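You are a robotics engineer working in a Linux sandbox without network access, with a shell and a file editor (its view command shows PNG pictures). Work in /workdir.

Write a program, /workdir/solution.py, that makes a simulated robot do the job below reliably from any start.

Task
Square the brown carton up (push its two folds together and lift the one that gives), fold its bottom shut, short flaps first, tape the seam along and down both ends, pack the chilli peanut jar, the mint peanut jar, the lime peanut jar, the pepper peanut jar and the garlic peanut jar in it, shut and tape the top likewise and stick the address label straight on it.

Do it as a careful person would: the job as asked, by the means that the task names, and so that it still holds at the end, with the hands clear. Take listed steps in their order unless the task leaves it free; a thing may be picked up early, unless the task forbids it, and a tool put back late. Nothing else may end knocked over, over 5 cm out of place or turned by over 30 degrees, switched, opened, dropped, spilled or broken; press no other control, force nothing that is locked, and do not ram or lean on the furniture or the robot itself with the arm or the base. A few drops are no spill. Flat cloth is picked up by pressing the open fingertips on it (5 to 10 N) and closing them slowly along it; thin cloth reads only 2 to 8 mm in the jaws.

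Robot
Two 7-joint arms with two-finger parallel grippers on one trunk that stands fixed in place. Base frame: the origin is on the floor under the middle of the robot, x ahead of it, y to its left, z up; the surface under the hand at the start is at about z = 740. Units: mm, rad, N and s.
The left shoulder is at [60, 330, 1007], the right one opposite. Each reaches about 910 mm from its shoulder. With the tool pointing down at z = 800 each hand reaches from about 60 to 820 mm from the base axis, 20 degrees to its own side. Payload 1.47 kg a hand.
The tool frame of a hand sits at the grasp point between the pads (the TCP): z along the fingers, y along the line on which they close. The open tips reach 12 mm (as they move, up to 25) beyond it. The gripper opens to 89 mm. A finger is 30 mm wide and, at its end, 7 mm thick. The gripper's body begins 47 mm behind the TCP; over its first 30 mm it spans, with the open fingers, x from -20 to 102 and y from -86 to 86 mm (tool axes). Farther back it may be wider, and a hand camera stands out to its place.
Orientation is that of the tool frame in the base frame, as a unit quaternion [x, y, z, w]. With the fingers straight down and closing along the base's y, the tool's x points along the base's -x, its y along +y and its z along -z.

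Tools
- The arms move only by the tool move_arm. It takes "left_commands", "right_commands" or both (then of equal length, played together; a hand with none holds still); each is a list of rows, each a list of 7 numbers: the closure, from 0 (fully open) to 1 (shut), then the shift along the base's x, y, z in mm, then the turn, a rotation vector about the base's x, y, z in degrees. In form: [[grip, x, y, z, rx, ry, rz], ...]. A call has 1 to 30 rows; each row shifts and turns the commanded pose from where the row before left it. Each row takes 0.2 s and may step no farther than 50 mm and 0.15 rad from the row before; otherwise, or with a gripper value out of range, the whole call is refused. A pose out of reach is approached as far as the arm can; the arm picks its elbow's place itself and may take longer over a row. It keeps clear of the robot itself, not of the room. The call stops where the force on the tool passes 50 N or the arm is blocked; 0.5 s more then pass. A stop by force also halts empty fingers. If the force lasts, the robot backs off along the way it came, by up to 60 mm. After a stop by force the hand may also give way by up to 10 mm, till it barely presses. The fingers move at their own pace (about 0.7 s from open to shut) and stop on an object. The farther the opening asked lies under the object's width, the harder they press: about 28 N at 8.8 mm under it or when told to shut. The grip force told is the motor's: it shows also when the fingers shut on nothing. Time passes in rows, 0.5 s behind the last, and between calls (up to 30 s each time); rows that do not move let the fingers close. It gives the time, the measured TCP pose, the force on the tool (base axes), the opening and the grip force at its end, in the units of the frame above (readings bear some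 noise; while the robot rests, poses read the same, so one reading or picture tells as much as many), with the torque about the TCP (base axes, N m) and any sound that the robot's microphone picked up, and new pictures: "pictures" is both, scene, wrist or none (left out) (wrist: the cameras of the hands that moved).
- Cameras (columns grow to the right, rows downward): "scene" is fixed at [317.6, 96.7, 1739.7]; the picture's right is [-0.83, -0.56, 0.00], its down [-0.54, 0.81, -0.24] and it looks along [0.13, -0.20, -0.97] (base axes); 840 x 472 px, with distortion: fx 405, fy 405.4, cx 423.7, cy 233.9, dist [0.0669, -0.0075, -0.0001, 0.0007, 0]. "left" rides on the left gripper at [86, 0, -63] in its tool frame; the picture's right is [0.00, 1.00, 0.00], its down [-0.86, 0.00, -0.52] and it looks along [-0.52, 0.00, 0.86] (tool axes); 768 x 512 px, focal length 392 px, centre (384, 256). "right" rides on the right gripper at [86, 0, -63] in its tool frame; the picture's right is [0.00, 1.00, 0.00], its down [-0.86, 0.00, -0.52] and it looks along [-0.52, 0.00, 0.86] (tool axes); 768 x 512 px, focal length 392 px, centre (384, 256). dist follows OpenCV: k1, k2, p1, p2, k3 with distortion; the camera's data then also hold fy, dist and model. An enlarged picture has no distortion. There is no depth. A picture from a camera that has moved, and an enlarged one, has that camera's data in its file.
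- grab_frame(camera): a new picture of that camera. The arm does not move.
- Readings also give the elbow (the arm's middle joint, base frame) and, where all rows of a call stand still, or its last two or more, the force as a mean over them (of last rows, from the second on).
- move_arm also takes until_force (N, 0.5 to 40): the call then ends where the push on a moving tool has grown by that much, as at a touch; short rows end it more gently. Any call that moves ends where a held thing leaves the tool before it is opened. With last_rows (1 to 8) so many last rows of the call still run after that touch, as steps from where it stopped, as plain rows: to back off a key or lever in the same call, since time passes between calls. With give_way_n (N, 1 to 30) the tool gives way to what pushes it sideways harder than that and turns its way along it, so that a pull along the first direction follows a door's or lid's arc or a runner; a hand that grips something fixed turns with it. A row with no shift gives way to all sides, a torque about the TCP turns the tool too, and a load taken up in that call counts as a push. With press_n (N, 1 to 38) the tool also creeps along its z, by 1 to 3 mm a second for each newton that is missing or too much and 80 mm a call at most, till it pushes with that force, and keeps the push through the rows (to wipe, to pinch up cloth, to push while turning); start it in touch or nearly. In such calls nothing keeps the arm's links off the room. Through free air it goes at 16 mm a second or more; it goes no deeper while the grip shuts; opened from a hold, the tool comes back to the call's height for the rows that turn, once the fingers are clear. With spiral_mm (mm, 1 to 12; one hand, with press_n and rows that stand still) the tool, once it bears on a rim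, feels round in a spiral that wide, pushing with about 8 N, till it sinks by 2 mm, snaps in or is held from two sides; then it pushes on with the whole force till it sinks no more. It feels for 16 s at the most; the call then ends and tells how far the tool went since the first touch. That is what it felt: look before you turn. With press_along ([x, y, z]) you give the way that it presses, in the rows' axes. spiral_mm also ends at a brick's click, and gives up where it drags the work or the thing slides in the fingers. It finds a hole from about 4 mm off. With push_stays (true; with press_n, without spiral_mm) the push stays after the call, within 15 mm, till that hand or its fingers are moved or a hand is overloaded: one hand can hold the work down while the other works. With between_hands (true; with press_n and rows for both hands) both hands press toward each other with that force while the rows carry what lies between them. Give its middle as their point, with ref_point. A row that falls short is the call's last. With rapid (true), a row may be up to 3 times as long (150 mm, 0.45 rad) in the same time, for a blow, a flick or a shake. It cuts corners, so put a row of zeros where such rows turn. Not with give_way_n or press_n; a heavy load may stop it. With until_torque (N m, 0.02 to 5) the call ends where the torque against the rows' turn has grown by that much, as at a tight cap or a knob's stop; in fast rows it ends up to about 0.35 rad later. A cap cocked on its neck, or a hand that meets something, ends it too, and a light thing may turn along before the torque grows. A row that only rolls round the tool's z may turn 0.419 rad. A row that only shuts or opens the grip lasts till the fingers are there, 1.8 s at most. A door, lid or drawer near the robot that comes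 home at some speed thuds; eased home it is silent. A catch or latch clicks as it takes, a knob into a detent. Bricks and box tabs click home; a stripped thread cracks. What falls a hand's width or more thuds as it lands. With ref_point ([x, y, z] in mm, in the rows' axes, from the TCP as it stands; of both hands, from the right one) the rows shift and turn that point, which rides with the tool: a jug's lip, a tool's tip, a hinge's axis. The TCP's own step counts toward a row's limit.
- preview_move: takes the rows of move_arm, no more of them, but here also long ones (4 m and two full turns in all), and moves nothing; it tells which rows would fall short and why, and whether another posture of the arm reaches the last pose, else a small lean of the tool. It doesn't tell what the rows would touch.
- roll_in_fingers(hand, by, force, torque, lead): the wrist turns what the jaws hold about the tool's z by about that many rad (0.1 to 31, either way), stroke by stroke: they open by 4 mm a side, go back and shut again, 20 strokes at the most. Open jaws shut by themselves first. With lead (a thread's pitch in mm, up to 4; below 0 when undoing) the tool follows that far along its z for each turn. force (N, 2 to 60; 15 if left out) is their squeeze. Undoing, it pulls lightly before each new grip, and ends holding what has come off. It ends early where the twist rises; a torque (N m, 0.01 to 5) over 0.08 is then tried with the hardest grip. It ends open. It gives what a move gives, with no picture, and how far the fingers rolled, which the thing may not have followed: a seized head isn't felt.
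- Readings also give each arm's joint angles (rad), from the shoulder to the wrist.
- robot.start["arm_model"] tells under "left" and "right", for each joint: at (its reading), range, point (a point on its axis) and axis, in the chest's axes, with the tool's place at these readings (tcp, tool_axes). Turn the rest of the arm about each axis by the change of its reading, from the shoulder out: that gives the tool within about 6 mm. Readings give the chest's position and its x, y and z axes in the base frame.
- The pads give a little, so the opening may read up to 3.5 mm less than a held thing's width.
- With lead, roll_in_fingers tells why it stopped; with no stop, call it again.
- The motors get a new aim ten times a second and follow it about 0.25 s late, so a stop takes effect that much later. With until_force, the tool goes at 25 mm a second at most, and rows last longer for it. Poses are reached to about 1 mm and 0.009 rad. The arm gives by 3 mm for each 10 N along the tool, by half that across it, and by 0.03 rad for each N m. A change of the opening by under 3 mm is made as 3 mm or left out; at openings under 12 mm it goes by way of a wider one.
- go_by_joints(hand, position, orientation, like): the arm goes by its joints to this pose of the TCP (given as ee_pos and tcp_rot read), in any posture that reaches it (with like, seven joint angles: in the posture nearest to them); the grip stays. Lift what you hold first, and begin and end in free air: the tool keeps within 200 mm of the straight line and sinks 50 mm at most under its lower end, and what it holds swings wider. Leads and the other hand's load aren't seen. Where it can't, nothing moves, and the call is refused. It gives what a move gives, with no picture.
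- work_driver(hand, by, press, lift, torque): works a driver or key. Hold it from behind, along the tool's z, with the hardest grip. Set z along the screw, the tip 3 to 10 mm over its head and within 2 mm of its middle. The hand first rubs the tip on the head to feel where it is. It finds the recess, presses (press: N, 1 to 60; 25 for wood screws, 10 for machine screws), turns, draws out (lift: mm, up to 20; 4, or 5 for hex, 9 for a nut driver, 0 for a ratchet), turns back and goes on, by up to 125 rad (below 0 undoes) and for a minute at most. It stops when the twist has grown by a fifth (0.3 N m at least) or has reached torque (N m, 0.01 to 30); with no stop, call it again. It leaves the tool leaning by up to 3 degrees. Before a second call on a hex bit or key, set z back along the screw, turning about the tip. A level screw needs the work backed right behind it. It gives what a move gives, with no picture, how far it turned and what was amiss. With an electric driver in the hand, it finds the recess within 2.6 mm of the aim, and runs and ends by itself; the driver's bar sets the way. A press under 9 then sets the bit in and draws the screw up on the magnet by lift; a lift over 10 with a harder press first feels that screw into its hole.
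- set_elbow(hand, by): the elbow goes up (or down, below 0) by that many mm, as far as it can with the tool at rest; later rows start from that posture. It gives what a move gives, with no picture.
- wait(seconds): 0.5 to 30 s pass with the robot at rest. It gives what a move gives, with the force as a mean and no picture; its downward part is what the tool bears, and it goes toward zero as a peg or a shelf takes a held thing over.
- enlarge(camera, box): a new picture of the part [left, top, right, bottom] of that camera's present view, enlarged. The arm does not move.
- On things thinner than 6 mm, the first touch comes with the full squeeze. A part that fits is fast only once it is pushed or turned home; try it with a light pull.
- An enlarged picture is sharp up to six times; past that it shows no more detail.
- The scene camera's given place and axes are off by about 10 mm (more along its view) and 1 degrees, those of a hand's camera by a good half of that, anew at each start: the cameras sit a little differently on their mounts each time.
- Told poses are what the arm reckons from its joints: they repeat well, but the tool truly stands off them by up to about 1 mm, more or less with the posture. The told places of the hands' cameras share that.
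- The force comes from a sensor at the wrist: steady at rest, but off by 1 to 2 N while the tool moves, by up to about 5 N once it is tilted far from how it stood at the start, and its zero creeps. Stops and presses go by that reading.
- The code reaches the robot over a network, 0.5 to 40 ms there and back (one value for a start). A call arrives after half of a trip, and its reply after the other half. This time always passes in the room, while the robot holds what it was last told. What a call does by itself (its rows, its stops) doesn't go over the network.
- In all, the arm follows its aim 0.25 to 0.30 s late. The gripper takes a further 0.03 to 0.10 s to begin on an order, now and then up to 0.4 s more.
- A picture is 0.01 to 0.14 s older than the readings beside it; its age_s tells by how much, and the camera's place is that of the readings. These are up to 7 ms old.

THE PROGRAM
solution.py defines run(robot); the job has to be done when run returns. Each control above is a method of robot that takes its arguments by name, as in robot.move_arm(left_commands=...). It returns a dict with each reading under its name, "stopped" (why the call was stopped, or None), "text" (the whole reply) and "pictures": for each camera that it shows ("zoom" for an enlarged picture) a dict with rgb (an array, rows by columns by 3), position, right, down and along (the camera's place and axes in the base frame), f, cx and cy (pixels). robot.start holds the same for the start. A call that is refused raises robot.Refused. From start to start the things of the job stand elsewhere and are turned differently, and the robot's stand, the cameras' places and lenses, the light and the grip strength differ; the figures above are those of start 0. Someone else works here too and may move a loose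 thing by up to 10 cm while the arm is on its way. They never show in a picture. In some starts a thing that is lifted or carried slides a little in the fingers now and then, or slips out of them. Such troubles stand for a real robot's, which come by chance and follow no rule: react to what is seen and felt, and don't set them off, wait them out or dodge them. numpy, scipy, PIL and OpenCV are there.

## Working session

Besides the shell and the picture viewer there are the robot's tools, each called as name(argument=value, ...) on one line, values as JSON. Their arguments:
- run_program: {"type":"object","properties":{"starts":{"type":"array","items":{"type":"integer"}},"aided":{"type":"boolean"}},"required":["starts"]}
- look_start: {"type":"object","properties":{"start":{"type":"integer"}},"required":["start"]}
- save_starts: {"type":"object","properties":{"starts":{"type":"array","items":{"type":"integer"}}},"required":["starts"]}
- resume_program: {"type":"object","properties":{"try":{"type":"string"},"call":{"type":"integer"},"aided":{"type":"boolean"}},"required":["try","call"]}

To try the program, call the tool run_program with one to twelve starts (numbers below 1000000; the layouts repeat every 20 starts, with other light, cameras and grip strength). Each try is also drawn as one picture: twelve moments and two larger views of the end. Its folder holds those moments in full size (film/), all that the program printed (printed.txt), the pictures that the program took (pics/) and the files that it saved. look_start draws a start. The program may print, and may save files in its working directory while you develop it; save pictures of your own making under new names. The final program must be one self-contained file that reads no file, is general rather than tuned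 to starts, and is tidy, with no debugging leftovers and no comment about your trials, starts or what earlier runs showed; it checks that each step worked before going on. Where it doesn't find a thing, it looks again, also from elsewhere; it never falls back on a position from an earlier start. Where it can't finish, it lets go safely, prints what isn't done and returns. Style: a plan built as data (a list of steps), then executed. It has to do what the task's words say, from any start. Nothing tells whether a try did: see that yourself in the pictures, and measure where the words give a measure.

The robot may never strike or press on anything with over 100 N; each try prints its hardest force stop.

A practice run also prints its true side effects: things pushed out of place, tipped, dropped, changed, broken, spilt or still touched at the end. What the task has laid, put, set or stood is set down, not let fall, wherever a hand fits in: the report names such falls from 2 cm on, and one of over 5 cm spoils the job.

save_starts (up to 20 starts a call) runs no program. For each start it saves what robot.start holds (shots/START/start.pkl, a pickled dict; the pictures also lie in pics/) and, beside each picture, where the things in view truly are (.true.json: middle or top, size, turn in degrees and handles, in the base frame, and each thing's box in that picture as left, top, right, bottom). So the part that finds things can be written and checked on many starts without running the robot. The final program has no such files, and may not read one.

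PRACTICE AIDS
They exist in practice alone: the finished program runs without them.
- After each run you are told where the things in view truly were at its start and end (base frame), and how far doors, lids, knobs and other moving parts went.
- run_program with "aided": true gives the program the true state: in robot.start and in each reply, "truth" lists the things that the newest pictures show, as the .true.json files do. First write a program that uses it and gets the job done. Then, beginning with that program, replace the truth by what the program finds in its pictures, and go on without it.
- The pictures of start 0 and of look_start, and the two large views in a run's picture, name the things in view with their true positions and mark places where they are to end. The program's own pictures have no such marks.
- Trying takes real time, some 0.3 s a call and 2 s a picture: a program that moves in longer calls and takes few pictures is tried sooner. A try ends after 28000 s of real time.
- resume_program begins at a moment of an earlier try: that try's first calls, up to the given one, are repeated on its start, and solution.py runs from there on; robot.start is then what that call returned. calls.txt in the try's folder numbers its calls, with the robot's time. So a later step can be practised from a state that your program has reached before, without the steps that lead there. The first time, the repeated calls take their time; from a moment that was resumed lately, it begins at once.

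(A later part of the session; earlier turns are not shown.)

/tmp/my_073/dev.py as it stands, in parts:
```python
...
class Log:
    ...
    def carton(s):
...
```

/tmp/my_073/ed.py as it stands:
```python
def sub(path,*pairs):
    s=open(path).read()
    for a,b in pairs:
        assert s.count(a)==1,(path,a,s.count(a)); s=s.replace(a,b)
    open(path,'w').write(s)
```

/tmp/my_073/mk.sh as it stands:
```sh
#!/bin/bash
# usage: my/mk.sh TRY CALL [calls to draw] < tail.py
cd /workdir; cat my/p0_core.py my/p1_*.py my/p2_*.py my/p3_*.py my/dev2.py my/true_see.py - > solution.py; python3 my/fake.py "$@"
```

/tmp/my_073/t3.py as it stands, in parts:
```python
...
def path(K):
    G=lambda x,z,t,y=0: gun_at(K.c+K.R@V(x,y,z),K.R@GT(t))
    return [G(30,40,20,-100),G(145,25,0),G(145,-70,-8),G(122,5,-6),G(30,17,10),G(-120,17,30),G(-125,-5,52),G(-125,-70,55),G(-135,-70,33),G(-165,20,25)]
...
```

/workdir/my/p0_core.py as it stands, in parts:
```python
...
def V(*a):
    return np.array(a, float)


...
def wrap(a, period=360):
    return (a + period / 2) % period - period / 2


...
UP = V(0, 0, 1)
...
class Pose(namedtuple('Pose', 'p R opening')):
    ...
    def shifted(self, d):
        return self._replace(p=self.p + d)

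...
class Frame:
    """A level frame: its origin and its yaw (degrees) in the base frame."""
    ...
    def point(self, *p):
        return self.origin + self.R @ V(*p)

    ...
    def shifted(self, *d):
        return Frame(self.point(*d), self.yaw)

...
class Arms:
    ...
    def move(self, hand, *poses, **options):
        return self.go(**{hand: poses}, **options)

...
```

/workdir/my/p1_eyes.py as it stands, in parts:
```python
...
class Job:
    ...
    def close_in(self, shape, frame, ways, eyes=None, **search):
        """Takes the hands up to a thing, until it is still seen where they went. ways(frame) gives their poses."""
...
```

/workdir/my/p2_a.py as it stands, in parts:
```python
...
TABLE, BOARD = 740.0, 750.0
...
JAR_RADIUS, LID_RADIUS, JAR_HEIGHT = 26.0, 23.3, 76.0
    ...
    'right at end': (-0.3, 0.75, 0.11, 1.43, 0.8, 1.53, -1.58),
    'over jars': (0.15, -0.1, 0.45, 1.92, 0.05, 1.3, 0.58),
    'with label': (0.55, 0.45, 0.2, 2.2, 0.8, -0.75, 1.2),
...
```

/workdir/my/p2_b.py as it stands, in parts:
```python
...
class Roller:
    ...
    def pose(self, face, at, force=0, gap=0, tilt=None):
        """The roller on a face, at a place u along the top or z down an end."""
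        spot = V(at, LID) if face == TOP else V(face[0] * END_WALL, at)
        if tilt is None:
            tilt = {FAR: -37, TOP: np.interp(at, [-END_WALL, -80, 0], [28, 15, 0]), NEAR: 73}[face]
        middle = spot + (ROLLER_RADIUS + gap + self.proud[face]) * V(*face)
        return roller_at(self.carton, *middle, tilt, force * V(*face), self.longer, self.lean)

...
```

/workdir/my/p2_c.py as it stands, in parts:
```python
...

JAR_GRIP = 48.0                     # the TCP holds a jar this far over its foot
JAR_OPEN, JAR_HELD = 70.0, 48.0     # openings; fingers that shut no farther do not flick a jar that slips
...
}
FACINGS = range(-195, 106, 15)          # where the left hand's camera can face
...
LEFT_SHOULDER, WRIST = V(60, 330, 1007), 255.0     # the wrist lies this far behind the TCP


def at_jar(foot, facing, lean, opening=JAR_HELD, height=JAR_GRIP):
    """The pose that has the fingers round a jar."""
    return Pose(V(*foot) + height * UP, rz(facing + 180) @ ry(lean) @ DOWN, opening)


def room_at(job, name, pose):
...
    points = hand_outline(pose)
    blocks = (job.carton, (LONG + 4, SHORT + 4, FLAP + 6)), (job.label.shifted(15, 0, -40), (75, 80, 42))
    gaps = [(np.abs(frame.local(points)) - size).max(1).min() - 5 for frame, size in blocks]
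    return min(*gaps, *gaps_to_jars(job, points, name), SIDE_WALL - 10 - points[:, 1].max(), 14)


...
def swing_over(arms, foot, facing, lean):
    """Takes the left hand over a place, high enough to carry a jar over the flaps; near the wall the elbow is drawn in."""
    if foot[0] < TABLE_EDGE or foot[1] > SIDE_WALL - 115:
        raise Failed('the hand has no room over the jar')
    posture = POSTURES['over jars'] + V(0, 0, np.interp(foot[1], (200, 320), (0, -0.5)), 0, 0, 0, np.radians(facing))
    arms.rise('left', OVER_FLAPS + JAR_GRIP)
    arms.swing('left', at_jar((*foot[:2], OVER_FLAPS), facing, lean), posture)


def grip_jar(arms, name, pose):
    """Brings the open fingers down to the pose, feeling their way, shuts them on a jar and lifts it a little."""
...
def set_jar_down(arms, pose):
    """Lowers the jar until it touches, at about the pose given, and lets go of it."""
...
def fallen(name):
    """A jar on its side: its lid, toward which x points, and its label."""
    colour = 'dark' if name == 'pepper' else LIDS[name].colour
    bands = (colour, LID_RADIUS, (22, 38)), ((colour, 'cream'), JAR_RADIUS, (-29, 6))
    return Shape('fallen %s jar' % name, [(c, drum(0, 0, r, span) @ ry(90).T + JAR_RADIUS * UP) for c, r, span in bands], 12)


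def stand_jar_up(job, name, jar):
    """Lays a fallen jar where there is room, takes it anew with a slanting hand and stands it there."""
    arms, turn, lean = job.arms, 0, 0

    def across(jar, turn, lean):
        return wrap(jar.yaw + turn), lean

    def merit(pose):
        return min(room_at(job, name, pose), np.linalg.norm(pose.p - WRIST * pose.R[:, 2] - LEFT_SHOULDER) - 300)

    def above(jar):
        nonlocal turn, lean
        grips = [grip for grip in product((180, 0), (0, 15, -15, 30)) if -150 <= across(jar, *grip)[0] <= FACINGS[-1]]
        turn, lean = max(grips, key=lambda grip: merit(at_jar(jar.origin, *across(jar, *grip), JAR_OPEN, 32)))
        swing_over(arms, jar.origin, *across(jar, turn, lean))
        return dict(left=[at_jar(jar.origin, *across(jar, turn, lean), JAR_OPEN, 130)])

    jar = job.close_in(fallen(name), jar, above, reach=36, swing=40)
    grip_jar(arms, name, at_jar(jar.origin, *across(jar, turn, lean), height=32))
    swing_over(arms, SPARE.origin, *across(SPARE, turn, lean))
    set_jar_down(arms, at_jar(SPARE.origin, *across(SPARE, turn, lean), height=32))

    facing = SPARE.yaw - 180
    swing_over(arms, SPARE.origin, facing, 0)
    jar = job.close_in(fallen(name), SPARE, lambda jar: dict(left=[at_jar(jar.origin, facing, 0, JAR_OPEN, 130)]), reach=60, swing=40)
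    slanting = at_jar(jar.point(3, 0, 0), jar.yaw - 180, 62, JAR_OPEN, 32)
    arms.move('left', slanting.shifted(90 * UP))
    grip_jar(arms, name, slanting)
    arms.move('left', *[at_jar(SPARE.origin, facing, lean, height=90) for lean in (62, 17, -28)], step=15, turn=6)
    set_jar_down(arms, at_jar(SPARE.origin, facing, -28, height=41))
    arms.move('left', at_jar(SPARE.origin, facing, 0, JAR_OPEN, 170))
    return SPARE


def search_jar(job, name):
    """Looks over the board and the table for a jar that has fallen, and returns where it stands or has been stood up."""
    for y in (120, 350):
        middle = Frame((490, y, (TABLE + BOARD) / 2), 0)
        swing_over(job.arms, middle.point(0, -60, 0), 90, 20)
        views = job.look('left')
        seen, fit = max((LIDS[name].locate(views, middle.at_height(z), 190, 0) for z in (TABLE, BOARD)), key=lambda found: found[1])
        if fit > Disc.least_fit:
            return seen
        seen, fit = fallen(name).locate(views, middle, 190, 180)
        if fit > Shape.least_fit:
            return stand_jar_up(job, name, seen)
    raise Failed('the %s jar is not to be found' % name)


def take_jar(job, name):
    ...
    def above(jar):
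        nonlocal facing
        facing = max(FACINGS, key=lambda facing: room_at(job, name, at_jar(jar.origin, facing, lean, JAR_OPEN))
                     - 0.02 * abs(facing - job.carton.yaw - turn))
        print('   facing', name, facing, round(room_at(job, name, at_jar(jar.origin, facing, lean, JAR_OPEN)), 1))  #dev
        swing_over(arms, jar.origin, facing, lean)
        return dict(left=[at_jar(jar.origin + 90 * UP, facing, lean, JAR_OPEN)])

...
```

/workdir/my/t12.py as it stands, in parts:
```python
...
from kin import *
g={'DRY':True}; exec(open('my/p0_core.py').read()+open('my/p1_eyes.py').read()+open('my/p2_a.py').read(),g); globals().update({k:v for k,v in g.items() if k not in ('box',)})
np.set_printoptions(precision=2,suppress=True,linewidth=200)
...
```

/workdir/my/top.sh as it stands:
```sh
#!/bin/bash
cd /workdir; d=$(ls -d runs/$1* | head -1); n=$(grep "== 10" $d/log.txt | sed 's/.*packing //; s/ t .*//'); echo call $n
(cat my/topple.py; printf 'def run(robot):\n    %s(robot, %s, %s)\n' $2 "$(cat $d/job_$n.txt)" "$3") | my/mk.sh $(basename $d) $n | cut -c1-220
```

```bash
cd /workdir; python3 - <<'E'
import sys; sys.path.insert(0,'my')
from ed import sub
s=open('my/p2_c.py').read()
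a=s.index('def stand_jar_up'); b=s.index('def search_jar')
s=s[:a]+'''def stand_jar_up(job, name, jar):
    """Lays a fallen jar where there is room, takes it anew with a slanting hand and stands it there."""
    arms, facing, lean, shape = job.arms, None, None, fallen(name)

    def merit(pose):
        return min(room_at(job, name, pose), np.linalg.norm(pose.p - WRIST * pose.R[:, 2] - LEFT_SHOULDER) - 280)

    def above(jar):
        nonlocal facing, lean
        facing = bearing(jar.origin) + np.clip(wrap(jar.yaw - 180 - bearing(jar.origin)), -167, 162)
        lean = max((0, 15, -15, 30, 45), key=lambda lean: merit(at_jar(jar.origin, facing, lean, JAR_OPEN, LYING_GRIP)))
        swing_over(arms, jar.origin, facing, lean)
        return dict(left=[at_jar(jar.origin, facing, lean, JAR_OPEN, 130)])

    jar = job.close_in(shape, jar, above, reach=36, swing=40)
    grip_jar(arms, name, at_jar(jar.origin, facing, lean, height=LYING_GRIP))
    swing_over(arms, SPARE.origin, 0, lean)
    set_jar_down(arms, at_jar(SPARE.origin, 0, lean, height=LYING_GRIP))
    jar = job.close_in(shape, SPARE, lambda jar: dict(left=[at_jar(jar.origin, 0, 20, JAR_OPEN, 130)]), reach=60, swing=40)
    slanting = at_jar(jar.point(3, 0, 0), wrap(jar.yaw - 180), 55, JAR_OPEN, LYING_GRIP)
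    arms.move('left', slanting.shifted(90 * UP), turn=5)
    grip_jar(arms, name, slanting)
    arms.move('left', *[at_jar(SPARE.origin, 0, lean, height=90) for lean in (55, 10, -35)], step=15, turn=5)
    set_jar_down(arms, at_jar(SPARE.origin, 0, -35, height=JAR_HEIGHT / 2 + 3))
    arms.move('left', at_jar(SPARE.origin, 0, 0, JAR_OPEN, 170))
    return SPARE


'''+s[b:]
open('my/p2_c.py','w').write(s)
sub('my/p2_c.py',
("JAR_GRIP = 48.0                     # the TCP holds a jar this far over its foot","JAR_GRIP, LYING_GRIP = 48.0, 32.0   # the height of the TCP on a standing and on a lying jar"),
('''FACINGS = range(-195, 106, 15)          # where the left hand's camera can face
SPARE = Frame((490, 305, TABLE), 10)   # where there is room to stand a fallen jar up
LEFT_SHOULDER, WRIST = V(60, 330, 1007), 255.0     # the wrist lies this far behind the TCP
''','''SPARE = Frame((570, 310, TABLE), 180)             # where there is room to stand a fallen jar up
LEFT_SHOULDER, WRIST = V(60, 330, 1007), 255.0    # the wrist lies this far behind the TCP


def bearing(p):
    """The direction of a place from the left shoulder; the camera can face up to 167 degrees either side of it."""
    return np.degrees(np.arctan2(p[1] - LEFT_SHOULDER[1], p[0] - LEFT_SHOULDER[0]))
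'''),
("0, 0, 0, np.radians(facing))\n","0, 0, 0, np.radians(facing - bearing(foot)))\n"),
('''        facing = max(FACINGS, key=lambda facing: room_at(job, name, at_jar(jar.origin, facing, lean, JAR_OPEN))
                     - 0.02 * abs(facing - job.carton.yaw - turn))
''','''        facing = max(bearing(jar.origin) + np.arange(-165, 136, 15), key=lambda facing: merit(jar, facing))
'''),
('''    def above(jar):
        nonlocal facing
''','''    def merit(jar, facing):
        return room_at(job, name, at_jar(jar.origin, facing, lean, JAR_OPEN)) - 0.02 * abs(facing - job.carton.yaw - turn)

    def above(jar):
        nonlocal facing
'''),
("name, facing, round(","name, round(facing), round("),
("SIDE_WALL - 115","SIDE_WALL - 120"))
sub('my/p2_a.py',("'over jars': (0.15, -0.1, 0.45, 1.92, 0.05, 1.3, 0.58)","'over jars': (0.15, -0.1, 0.45, 1.92, 0.05, 1.3, 0.05)"))
E
my/top.sh 073_start45 drystand "[(400,320,30),(330,370,-100),(330,270,20),(330,300,170),(500,100,-20),(500,370,0),(500,370,5)]" | grep -v "pair 13"; my/mk.sh 0 0 </dev/null | grep -v "link 8" | cut -c1-200 | tail -9;  my/top.sh 073_start45 data "[('pepper',440,300,30),('chilli',560,350,20),('lime',630,280,20),('garlic',540,150,20),('mint',490,110,10)]"
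```

```text
call 197
--- 400 320 30
call 2 swing left: sink 14
call 29: left jump -0.63 row 8; left wall -24.0 link 3 row 17
call 30: left wall -11.0 link 3 row 1
call 32: left wall -12.0 link 3 row 4
call 33: left wall -12.0 link 3 row 0
call 34: left wall -12.0 link 3 row 0
call 35: left wall -20.0 link 3 row 1
call 36: left wall 5.0 link 3 row 0
call 37 swing left: wall 15
--- 330 370 -100
call 48 swing left: wall -34
call 49: left wall -31.0 link 3 row 0
call 52: left wall 3.0 link 3 row 0
call 55: left wall -33.0 link 3 row 7
call 56 swing left: wall -33; sink -12
call 57: left jump -0.66 row 7; left wall -59.0 link 3 row 14
call 59: left wall -70.0 link 3 row 12
call 60: left wall -70.0 link 3 row 0
call 61: left wall -68.0 link 3 row 0
call 62: left wall -9.0 link 3 row 0; left jump -1.71 row 1
call 65: left jump -1.14 row 3; left wall -33.0 link 3 row 7
call 66: left wall -61.0 link 3 row 17
call 67: left wall -61.0 link 3 row 0
call 68: left wall -60.0 link 3 row 0
call 69: left wall -54.0 link 3 row 0; left jump -0.76 row 8
call 77 swing left: sink 17
--- 330 270 20
call 88 swing left: sink 13
call 96 swing left: sink -37
call 97: left jump -0.66 row 7; left wall -59.0 link 3 row 14
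call 99: left wall -70.0 link 3 row 12
call 100: left wall -70.0 link 3 row 0
call 101: left wall -68.0 link 3 row 0
call 102: left wall -9.0 link 3 row 0; left jump -1.71 row 1
call 105: left jump -1.14 row 3; left wall -33.0 link 3 row 7
call 106: left wall -61.0 link 3 row 17
call 107: left wall -61.0 link 3 row 0
call 108: left wall -60.0 link 3 row 0
call 109: left wall -54.0 link 3 row 0; left jump -0.76 row 8
call 117 swing left: sink 17
--- 330 300 170
call 149: left jump -0.62 row 8; left wall -24.0 link 3 row 18
call 150: left wall -11.0 link 3 row 1
call 152: left wall -12.0 link 3 row 8
call 153: left wall -12.0 link 3 row 0
call 154: left wall -12.0 link 3 row 0
call 155: left wall -19.0 link 3 row 1
call 156: left wall 5.0 link 3 row 0
call 157 swing left: wall 15
--- 500 100 -20
call 189: left jump -0.63 row 8; left wall -24.0 link 3 row 17
call 190: left wall -11.0 link 3 row 1
call 192: left wall -12.0 link 3 row 6
call 193: left wall -12.0 link 3 row 0
call 194: left wall -12.0 link 3 row 0
call 195: left wall -19.0 link 3 row 1
call 196: left wall 5.0 link 3 row 0
call 197 swing left: wall 15
--- 500 370 0
call 208 swing left: wall 11
call 209: left wall 11.0 link 4 row 0
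call 212: left wall 11.0 link 4 row 0
call 215: left wall 11.0 link 4 row 2
call 216 swing left: wall 11
call 229: left jump -0.63 row 8; left wall -24.0 link 3 row 17
call 230: left wall -11.0 link 3 row 1
call 232: left wall -12.0 link 3 row 6
call 233: left wall -12.0 link 3 row 0
call 234: left wall -12.0 link 3 row 0
call 235: left wall -19.0 link 3 row 1
call 236: left wall 5.0 link 3 row 0
call 237 swing left: wall 15
--- 500 370 5
call 248 swing left: wall 11
call 249: left wall 11.0 link 4 row 0
call 252: left wall 11.0 link 4 row 0
call 255: left wall 11.0 link 4 row 2
call 256 swing left: wall 11
call 269: left jump -0.63 row 8; left wall -24.0 link 3 row 17
call 270: left wall -11.0 link 3 row 1
call 272: left wall -12.0 link 3 row 6
call 273: left wall -12.0 link 3 row 0
call 274: left wall -12.0 link 3 row 0
call 275: left wall -19.0 link 3 row 1
call 276: left wall 5.0 link 3 row 0
call 277 swing left: wall 15
dry ok 286 calls 490 s {'left': array([ 0.7,  0.7,  0.5,  0.9, -0.3,  1.7, -0.2]), 'right': array([-0.2, -0.3,  0. ,  2.2,  0.1,  1.1, -0.5])}
call 149 swing right: gun 2; line 6; sink -158
call 178 swing left: line -5
call 179 swing right: sink 17
call 288 swing left: pair 17
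call 307: pair 6.0 links (8, 8) row 8
call 308: pair 23.0 links (8, 8) row 0
call 376 swing left: sink -12
call 377 swing right: gun 19; line 13; sink -121
dry ok 423 calls 692 s {'left': array([-0. , -0. ,  0.4,  2.6, -0.9, -0.4,  2.2]), 'right': array([ 0.2, -0. ,  0.1,  2. , -0. ,  1.2,  1. ])}
call 197
call 30 swing left: wall 5
call 31: left jump -0.77 row 7
call 34: left jump -0.62 row 0
dry ok 88 calls 136 s {'left': array([ 0.2, -0.1,  0.1,  2. , -0.3,  1.3,  1.9]), 'right': array([-0.2, -0.3,  0. ,  2.2,  0.1,  1.1, -0.5])}
```

```bash
cd /workdir; ls; ls my; wc -l my/p*.py; cat my/mk.sh; cat my/res.sh; cat my/top.sh
```

```text
my
pics
runs
shots
solution.py
start0
a.png
b.png
base.py
cam.py
col.py
cols.py
dev.py
dev2.py
ed.py
fake.py
final.py
flaps.py
gfit.py
gun.py
kin.py
last.sh
lids.py
mk.sh
mont.py
opt.py
p0_core.py
p1_eyes.py
p2_a.py
p2_b.py
p2_c.py
p2_d.py
p3_plan.py
pics.py
plan.py
res.sh
res2.sh
seat.py
seq.py
slots.py
st.py
sv.py
t1.py
t10.py
t11.py
t12.py
t13.py
t14.py
t15.py
t16.py
t2.py
t3.py
t4.py
t5.py
t6.py
t7.py
t8.py
t9.py
top.sh
topple.py
trk.py
true_see.py
v1.py
v2.py
vis.py
why.sh
  303 my/p0_core.py
  256 my/p1_eyes.py
  337 my/p2_a.py
  191 my/p2_b.py
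  186 my/p2_c.py
  122 my/p2_d.py
   76 my/p3_plan.py
    9 my/pics.py
   26 my/plan.py
 1506 total
#!/bin/bash
# usage: my/mk.sh TRY CALL [calls to draw] < tail.py
cd /workdir; cat my/p0_core.py my/p1_*.py my/p2_*.py my/p3_*.py my/dev2.py my/true_see.py - > solution.py; python3 my/fake.py "$@"
#!/bin/bash
# usage: my/res.sh RUN JOBN FIRST LAST [CALL] : builds solution.py that resumes from the dumped state, at PLAN[FIRST..LAST]
cd /workdir; d=$(ls -d runs/$1* | head -1); n=${5:-$2}
printf 'def run(robot):\n    resume(robot, %s, %s, %s)\n' "$(cat $d/job_$2.txt)" $3 $4 | my/mk.sh $(basename $d) $n
#!/bin/bash
cd /workdir; d=$(ls -d runs/$1* | head -1); n=$(grep "== 10" $d/log.txt | sed 's/.*packing //; s/ t .*//'); echo call $n
(cat my/topple.py; printf 'def run(robot):\n    %s(robot, %s, %s)\n' $2 "$(cat $d/job_$n.txt)" "$3") | my/mk.sh $(basename $d) $n | cut -c1-220
```

```bash
cd /workdir; cat my/p2_c.py
```

```text
# ---------------------------------------------------------------- turning over, packing


def quarter_turn(job, middle, there, roll, extent, name):
    """Clasps the carton by its end walls, lifts it, rolls it by a quarter turn and sets it down."""
    arms, style = job.arms, Clasp(45, DOWN, AHEAD)
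    shape = Shape('carton', [('brown', box(extent[0], (-LONG - 2, LONG + 2), V(0, extent[1]) + TABLE - middle.origin[2], 5))], 20)

    def above(frame):
        return both_clasp([(frame.shifted(0, 0, 130), roll + 10)], END_WALL + 40, style)

    for h, (pose,) in above(middle).items():
        arms.swing(h, pose, POSTURES[h + name])
    middle = job.close_in(shape, middle, above)
    arms.go(**both_clasp([(middle, roll)], END_WALL + 16, style), step=20)
    move_clasped(arms, middle, there, roll, 90, TABLE + 178, END_WALL, style)
    arms.go(**both_clasp([(there.shifted(0, 0, 40), roll + 80)], END_WALL + 22, style), step=20)
    arms.go(**both_clasp([(there.at_height(TABLE + 230), roll + 70), (there.at_height(TABLE + 270), -30)], END_WALL + 40, style))


def turn_over(job):
    """Turns the carton onto its taped bottom, in two quarter turns about its long axis."""
    middle = Frame((*job.carton.origin[:2], TABLE + 130), job.carton.yaw + 90)
    lying = Frame((470, -218, TABLE + 97), 20)
    quarter_turn(job, middle, lying, -40, ((-SHORT - 2, SHORT + 2), 198), ' at end')
    quarter_turn(job, lying, lying.at_height(TABLE + 68), -55, ((-130, 68), 197), ' at lying end')
    job.carton = Frame((*lying.origin[:2], UPRIGHT), lying.yaw - 90)


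JAR_GRIP, LYING_GRIP = 48.0, 32.0   # the height of the TCP on a standing and on a lying jar
JAR_OPEN, JAR_HELD = 70.0, 48.0     # openings; fingers that shut no farther do not flick a jar that slips
FLOOR, OVER_FLAPS = TABLE + 8, UPRIGHT + FLAP + 35
# Each jar's place in the carton: u, v, where the hand's camera faces (all in the carton's axes) and the hand's lean.
SLOTS = {
    'chilli': (73, 3, 167, -18),
    'mint': (0, 3, 15, 12),
    'lime': (-62, 4, 0, -10),
    'pepper': (31, 60, -90, -18),
    'garlic': (31, -49, 90, -11),
}
SPARE = Frame((570, 310, TABLE), 180)             # where there is room to stand a fallen jar up
LEFT_SHOULDER, WRIST = V(60, 330, 1007), 255.0    # the wrist lies this far behind the TCP


def bearing(p):
    """The direction of a place from the left shoulder; the camera can face up to 167 degrees either side of it."""
    return np.degrees(np.arctan2(p[1] - LEFT_SHOULDER[1], p[0] - LEFT_SHOULDER[0]))


def at_jar(foot, facing, lean, opening=JAR_HELD, height=JAR_GRIP):
    """The pose that has the fingers round a jar."""
    return Pose(V(*foot) + height * UP, rz(facing + 180) @ ry(lean) @ DOWN, opening)


def room_at(job, name, pose):
    """How far a hand at a jar keeps from the other jars, the carton, the label feeder and the wall, as far as that matters."""
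    points = hand_outline(pose)
    blocks = (job.carton, (LONG + 4, SHORT + 4, FLAP + 6)), (job.label.shifted(15, 0, -40), (75, 80, 42))
    gaps = [(np.abs(frame.local(points)) - size).max(1).min() - 5 for frame, size in blocks]
    return min(*gaps, *gaps_to_jars(job, points, name), SIDE_WALL - 10 - points[:, 1].max(), 14)


def clear_for_packing(job):
    job.arms.shift('right', V(0, -120, 30))


def swing_over(arms, foot, facing, lean):
    """Takes the left hand over a place, high enough to carry a jar over the flaps; near the wall the elbow is drawn in."""
    if foot[0] < TABLE_EDGE or foot[1] > SIDE_WALL - 120:
        raise Failed('the hand has no room over the jar')
    posture = POSTURES['over jars'] + V(0, 0, np.interp(foot[1], (200, 320), (0, -0.5)), 0, 0, 0, np.radians(facing - bearing(foot)))
    arms.rise('left', OVER_FLAPS + JAR_GRIP)
    arms.swing('left', at_jar((*foot[:2], OVER_FLAPS), facing, lean), posture)


def grip_jar(arms, name, pose):
    """Brings the open fingers down to the pose, feeling their way, shuts them on a jar and lifts it a little."""
    if arms.move('left', *[pose.shifted(z * UP).opened(JAR_OPEN) for z in (60, 0)], step=5, rest=1, until_force=5):
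        arms.shift('left', 60 * UP, step=15)
        raise Missed('something is in the way of the fingers')
    arms.grasp('left', name + ' jar', 2 * JAR_RADIUS, JAR_HELD)
    arms.shift('left', 20 * UP, step=8)
    show(arms, 'lifted', ['left'])


def set_jar_down(arms, pose):
    """Lowers the jar until it touches, at about the pose given, and lets go of it."""
    arms.move('left', pose.shifted(30 * UP), step=15, rest=1)
    arms.tare('left')
    if not arms.move('left', pose.shifted(-10 * UP), step=3, until_force=3) and not DRY:
        arms.check_hold('left')
    show(arms, 'touch', ['left'])
    arms.release('left', 60)
    arms.move('left', pose.shifted(60 * UP).opened(60), step=10)


def fallen(name):
    """A jar on its side: its lid, toward which x points, and its label."""
    colour = 'dark' if name == 'pepper' else LIDS[name].colour
    bands = (colour, LID_RADIUS, (22, 38)), ((colour, 'cream'), JAR_RADIUS, (-29, 6))
    return Shape('fallen %s jar' % name, [(c, drum(0, 0, r, span) @ ry(90).T + JAR_RADIUS * UP) for c, r, span in bands], 12)


def stand_jar_up(job, name, jar):
    """Lays a fallen jar where there is room, takes it anew with a slanting hand and stands it there."""
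    arms, facing, lean, shape = job.arms, None, None, fallen(name)

    def merit(pose):
        return min(room_at(job, name, pose), np.linalg.norm(pose.p - WRIST * pose.R[:, 2] - LEFT_SHOULDER) - 280)

    def above(jar):
        nonlocal facing, lean
        facing = bearing(jar.origin) + np.clip(wrap(jar.yaw - 180 - bearing(jar.origin)), -167, 162)
        lean = max((0, 15, -15, 30, 45), key=lambda lean: merit(at_jar(jar.origin, facing, lean, JAR_OPEN, LYING_GRIP)))
        swing_over(arms, jar.origin, facing, lean)
        return dict(left=[at_jar(jar.origin, facing, lean, JAR_OPEN, 130)])

    jar = job.close_in(shape, jar, above, reach=36, swing=40)
    grip_jar(arms, name, at_jar(jar.origin, facing, lean, height=LYING_GRIP))
    swing_over(arms, SPARE.origin, 0, lean)
    set_jar_down(arms, at_jar(SPARE.origin, 0, lean, height=LYING_GRIP))
    jar = job.close_in(shape, SPARE, lambda jar: dict(left=[at_jar(jar.origin, 0, 20, JAR_OPEN, 130)]), reach=60, swing=40)
    slanting = at_jar(jar.point(3, 0, 0), wrap(jar.yaw - 180), 55, JAR_OPEN, LYING_GRIP)
    arms.move('left', slanting.shifted(90 * UP), turn=5)
    grip_jar(arms, name, slanting)
    arms.move('left', *[at_jar(SPARE.origin, 0, lean, height=90) for lean in (55, 10, -35)], step=15, turn=5)
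    set_jar_down(arms, at_jar(SPARE.origin, 0, -35, height=JAR_HEIGHT / 2 + 3))
    arms.move('left', at_jar(SPARE.origin, 0, 0, JAR_OPEN, 170))
    return SPARE


def search_jar(job, name):
    """Looks over the board and the table for a jar that has fallen, and returns where it stands or has been stood up."""
    for y in (120, 350):
        middle = Frame((490, y, (TABLE + BOARD) / 2), 0)
        swing_over(job.arms, middle.point(0, -60, 0), 90, 20)
        views = job.look('left')
        seen, fit = max((LIDS[name].locate(views, middle.at_height(z), 190, 0) for z in (TABLE, BOARD)), key=lambda found: found[1])
        if fit > Disc.least_fit:
            return seen
        seen, fit = fallen(name).locate(views, middle, 190, 180)
        if fit > Shape.least_fit:
            return stand_jar_up(job, name, seen)
    raise Failed('the %s jar is not to be found' % name)


def take_jar(job, name):
    """Takes a jar from above, with the lean that it needs in the carton."""
    arms, (_, _, turn, lean), facing = job.arms, SLOTS[name], None

    def merit(jar, facing):
        return room_at(job, name, at_jar(jar.origin, facing, lean, JAR_OPEN)) - 0.02 * abs(facing - job.carton.yaw - turn)

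    def above(jar):
        nonlocal facing
        facing = max(bearing(jar.origin) + np.arange(-165, 136, 15), key=lambda facing: merit(jar, facing))
        print('   facing', name, round(facing), round(room_at(job, name, at_jar(jar.origin, facing, lean, JAR_OPEN)), 1))  #dev
        swing_over(arms, jar.origin, facing, lean)
        return dict(left=[at_jar(jar.origin + 90 * UP, facing, lean, JAR_OPEN)])

    for _ in range(5):
        try:
            job.jars[name] = job.close_in(LIDS[name], job.jars[name], above, swing=0)
        except Unseen:
            job.jars[name] = search_jar(job, name)
            continue
        if not jars_moved(job):
            return grip_jar(arms, name, at_jar(job.jars[name].origin, facing, lean))
    raise Failed('the %s jar cannot be taken' % name)


def pack_jar(job, name):
    """Stands a jar at its place in the carton, and looks that it stands there."""
    arms, (u, v, turn, lean) = job.arms, SLOTS[name]
    take_jar(job, name)
    swing_over(arms, job.carton.point(u, v, 0), job.carton.yaw + turn, lean)
    seen, fit = standing(job.carton, FLAP).locate(job.look('left'), job.carton, 110, 20)
    if fit > 0.7 and np.linalg.norm(seen.origin - job.carton.origin) > 12:
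        job.carton = seen
    slot = job.carton.at_height(FLOOR).shifted(u, v, 0)
    down, over = [at_jar(slot.at_height(z).origin, slot.yaw + turn, lean) for z in (FLOOR, OVER_FLAPS)]
    arms.move('left', over, step=15)
    set_jar_down(arms, down)
    arms.move('left', over.opened(60), step=25, rest=1)
    job.find(LIDS[name], slot, 'left', reach=24, swing=0)
    del job.jars[name]
```

```bash
cd /workdir; cat my/p0_core.py
```

```text
import re
from collections import namedtuple
from contextlib import suppress
from itertools import combinations, product

import cv2
import numpy as np
from scipy.ndimage import map_coordinates
from scipy.optimize import least_squares, minimize
from scipy.spatial.transform import Rotation

# ---------------------------------------------------------------- geometry

HANDS = ('left', 'right')
JAWS = 89.0


def V(*a):
    return np.array(a, float)


def unit(a):
    return np.asarray(a, float) / np.linalg.norm(a)


def sin(a):
    return np.sin(np.radians(a))


def cos(a):
    return np.cos(np.radians(a))


def rx(a):
    return Rotation.from_euler('x', a, degrees=True).as_matrix()


def ry(a):
    return Rotation.from_euler('y', a, degrees=True).as_matrix()


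def rz(a):
    return Rotation.from_euler('z', a, degrees=True).as_matrix()


def wrap(a, period=360):
    return (a + period / 2) % period - period / 2


def turn_between(A, B):
    return Rotation.from_matrix(B @ A.T).as_rotvec()


def tips(opening):
    """How far the fingertips reach beyond the TCP."""
    return 12 + 12.5 * np.sqrt(max(0, 1 - (opening / JAWS) ** 2))


def hand_outline(pose):
    """Points on the fingers, the gripper's body and its camera."""
    y, z = pose.opening / 2, tips(pose.opening)
    boxes = [((-25, 25), (-52, 52), (-130, -47)), ((75, 110), (-20, 20), (-100, -58)), ((-55, -28), (-20, 20), (-120, -82))]
    for s in (1, -1):
        boxes.append(((-15, 15), (s * y, s * (y + 12)), (z - 45, z)))
        boxes += [((-12, 12), (s * y, s * (y + out)), (-70, front)) for out, front in ((18, -20), (31, -34), (45, -48))]
    points = [point for spans in boxes for point in product(*[np.linspace(a, b, 5) for a, b in spans])]
    return pose.p + points @ pose.R.T


UP = V(0, 0, 1)
DOWN = np.diag([-1.0, 1.0, -1.0])    # fingers down, camera toward -x
ACROSS = rz(90) @ DOWN               # fingers down, camera toward -y
AHEAD = rz(180) @ DOWN               # fingers down, camera toward +x


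class Pose(namedtuple('Pose', 'p R opening')):
    """A hand's place, orientation and opening."""

    def shifted(self, d):
        return self._replace(p=self.p + d)

    def opened(self, opening):
        return self._replace(opening=opening)

    def toward(self, other, t):
        R = Rotation.from_rotvec(turn_between(self.R, other.R) * t).as_matrix() @ self.R
        return Pose(self.p + (other.p - self.p) * t, R, self.opening + (other.opening - self.opening) * t)


class Frame:
    """A level frame: its origin and its yaw (degrees) in the base frame."""

    def __init__(self, origin, yaw):
        self.origin, self.yaw, self.R = V(*origin), yaw, rz(yaw)

    def point(self, *p):
        return self.origin + self.R @ V(*p)

    def local(self, p):
        return (np.asarray(p) - self.origin) @ self.R

    def shifted(self, *d):
        return Frame(self.point(*d), self.yaw)

    def at_height(self, z):
        return Frame((*self.origin[:2], z), self.yaw)

    def toward(self, other, t):
        return Frame(self.origin + (other.origin - self.origin) * t, self.yaw + (other.yaw - self.yaw) * t)

    def hand(self, p, R, opening=0, part=None):
        """The pose that puts a part of the tool (the middle of the fingertips, if none is named) at p."""
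        part = (0, 0, tips(opening)) if part is None else part
        return Pose(self.point(*p) - self.R @ R @ V(*part), self.R @ R, opening)


# ---------------------------------------------------------------- moving

class Failed(Exception):
    """A step could not be finished."""


class OutOfReach(Failed):
    """A hand could only go part of the way."""


class Unseen(Failed):
    """A thing is not near where it was."""


class Missed(Failed):
    """The fingers have not got a thing, or have lost it; the step may be tried again."""


class Arms:
    """Keeps the commanded poses and turns lists of poses into rows."""

    def __init__(self, robot):
        self.robot, self.reply = robot, robot.start
        self.aim = {h: Pose(self.place(h), self.axes(h), self.opening(h)) for h in HANDS}
        self.zero = {h: np.zeros(3) for h in HANDS}
        self.holds = {h: None for h in HANDS}
        self.heard = ''

    def place(self, hand):
        return V(*self.reply[hand + '_ee_pos'])

    def axes(self, hand):
        return Rotation.from_quat(self.reply[hand + '_tcp_rot']).as_matrix()

    def opening(self, hand):
        return self.reply[hand + '_grip_width']

    def force(self, hand):
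        return V(*self.reply.get(hand + '_mean force', self.reply[hand + '_contact_force'])) - self.zero[hand]

    def take(self, reply):
        self.reply = reply
        self.heard += ' ' + (reply.get('heard') or '')

    def adopt(self, *hands):
        """Takes the measured poses as the commanded ones."""
        for h in hands:
            self.aim[h] = Pose(self.place(h), self.axes(h), self.aim[h].opening)

    def tare(self, *hands):
        """Zeroes the force and the tracking error of hands that stand free."""
        self.take(self.robot.wait(seconds=0.5))
        self.adopt(*hands)
        for h in hands:
            self.zero[h] = self.zero[h] + self.force(h)

    def spell_out(self, ways, step, turn):
        """The hands' ways as equally long lists of poses, one for each row."""
        track = {h: [self.aim[h]] for h in ways}
        for k in range(max(map(len, ways.values()))):
            legs = {h: (track[h][-1], way[min(k, len(way) - 1)]) for h, way in ways.items()}
            rows = max(max(np.linalg.norm(b.p - a.p) / step, np.degrees(np.linalg.norm(turn_between(a.R, b.R))) / turn)
                       for a, b in legs.values())
            rows = max(1, int(np.ceil(rows)))
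            for h, (a, b) in legs.items():
                track[h] += [a.toward(b, (i + 1) / rows) for i in range(rows)]
        return {h: poses[1:] for h, poses in track.items()}

    def rows(self, hand, poses):
        return [[float(x) for x in (np.clip(1 - b.opening / JAWS, 0, 1), *(b.p - a.p), *np.degrees(turn_between(a.R, b.R)))]
                for a, b in zip([self.aim[hand]] + poses, poses)]

    def go(self, left=None, right=None, step=45, turn=8, rest=0, **options):
        """Moves through lists of poses. Returns True if a touch that was asked for ended the move."""
        ways = {h: list(way) + [way[-1]] * rest for h, way in zip(HANDS, (left, right)) if way}
        track = self.spell_out(ways, step, turn) if ways else {}
        while any(track.values()):
            before = dict(self.aim)
            self.take(self.robot.move_arm(**{h + '_commands': self.rows(h, t[:30]) for h, t in track.items()}, **options))
            stopped = self.reply['stopped'] or ''
            row = re.search(r'row (\d+)', stopped)
            done = int(row.group(1)) if row else 30
            for h, poses in track.items():
                self.aim[h] = poses[:done][-1]
            if not stopped and 'out of reach' not in self.reply['text']:
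                track = {h: poses[30:] for h, poses in track.items()}
                continue
            self.adopt(*HANDS)
            if 'as much as was asked' in stopped:
                idle = {h: [before[h]] for h in HANDS if h not in track}
                if any(np.linalg.norm(way[0].p - self.aim[h].p) > 2 for h, way in idle.items()):
                    self.go(**idle, step=4)
                return True
            if 'held thing left' not in stopped:
                raise Failed(stopped) if stopped else OutOfReach('a pose is out of reach')
            hand = 'left' if 'left hand' in stopped else 'right'
            self.check_hold(hand)
            track = self.spell_out({h: track[h][done - 1:] if h in track else [before[h]] for h in HANDS}, step, turn)
        return False

    def check_hold(self, hand):
        """Called when something is felt to leave a hand; that only matters if the hand was meant to hold it."""
        lost, self.holds[hand] = self.holds[hand], None
        if lost:
            raise Missed('the %s has slipped out of the fingers' % lost)

    def move(self, hand, *poses, **options):
        return self.go(**{hand: poses}, **options)

    def shift(self, hand, d, **options):
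        return self.move(hand, self.aim[hand].shifted(d), **options)

    def rise(self, hand, z):
        if self.aim[hand].p[2] < z:
            self.shift(hand, (z - self.aim[hand].p[2]) * UP, step=30)

    def set_jaws(self, hand, opening):
        self.move(hand, self.aim[hand].opened(opening))

    def grasp(self, hand, name, width, opening=0):
        """Closes the fingers on a thing; if they do not stop at its width, opens them and draws back."""
        before = self.aim[hand]
        self.set_jaws(hand, opening)
        if abs(self.opening(hand) - width) > 2.2 and not DRY:
            self.move(hand, before)
            self.shift(hand, 90 * UP, step=20)
            raise Missed('the %s is not between the fingers' % name)
        self.holds[hand] = name

    def release(self, hand, opening):
        self.holds[hand] = None
        self.set_jaws(hand, opening)

    def pose_at(self, hand, angles):
        """Where the joint angles put the hand."""
        start = self.robot.start
        model, chest = start['arm_model'][hand], np.array(start['chest axes']).T
        p, R = V(*model['tcp']), np.array(model['tool_axes']).T
        turns = Rotation.from_rotvec(np.array(model['axis']) * (angles - model['at'])[:, None]).as_matrix()
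        for point, turn in zip(model['point'][::-1], turns[::-1]):
            p, R = point + turn @ (p - point), turn @ R
        return Pose(start['chest position'] + chest @ p, chest @ R, self.aim[hand].opening)

    def angles_for(self, hand, pose, posture):
        """The joint angles that give the pose, with the upper arm turned as in the posture given."""
        def miss(angles):
            there = self.pose_at(hand, angles)
            return np.r_[(there.p - pose.p) / 300, turn_between(pose.R, there.R),
                         (angles - posture) * (0.002, 0.002, 0.03, 0.002, 0.002, 0.002, 0.002)]

        return least_squares(miss, posture, bounds=np.array(self.robot.start['arm_model'][hand]['range']).T).x

    def swing(self, hand, pose, posture, halvings=2):
        """Goes by the joints, through free air, into a posture like the one given; if refused, in two halves."""
        like = self.angles_for(hand, pose, posture)
        try:
            self.take(self.robot.go_by_joints(hand=hand, position=pose.p.tolist(), like=like.tolist(),
                                              orientation=Rotation.from_matrix(pose.R).as_quat().tolist()))
        except self.robot.Refused as refusal:
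            print('   refused', refusal, np.round(like, 2).tolist())  #dev
            if not halvings:
                raise Failed(str(refusal)) from None
            between = (like + self.reply[hand + '_joint angles']) / 2
            midway = self.pose_at(hand, between)._replace(p=(self.place(hand) + pose.p) / 2)
            self.swing(hand, midway, between, halvings - 1)
            self.swing(hand, pose, like, halvings - 1)
            return
        self.adopt(hand)
        if self.reply['stopped']:
            if 'held thing left' in self.reply['stopped']:
                self.check_hold(hand)
            raise Failed(self.reply['stopped'])

    def press(self, hand, way, force, tries=4):
        """Corrects the commanded pose along a direction until the hand pushes that way with the force given."""
        for _ in range(tries):
            missing = force + self.force(hand) @ way
            if abs(missing) < 0.15 * force:
                return
            self.shift(hand, way * np.clip(missing * 0.4, -6, 6), step=4, rest=2)

    def bear_down(self, hand, most, force):
        """Lowers a hand, by so many mm at most, until it touches, and presses there."""
        self.tare(hand)
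        if not self.shift(hand, -most * UP, step=3, until_force=3) and not DRY:
            raise Failed('the %s hand meets nothing' % hand)
        self.press(hand, -UP, force)
```

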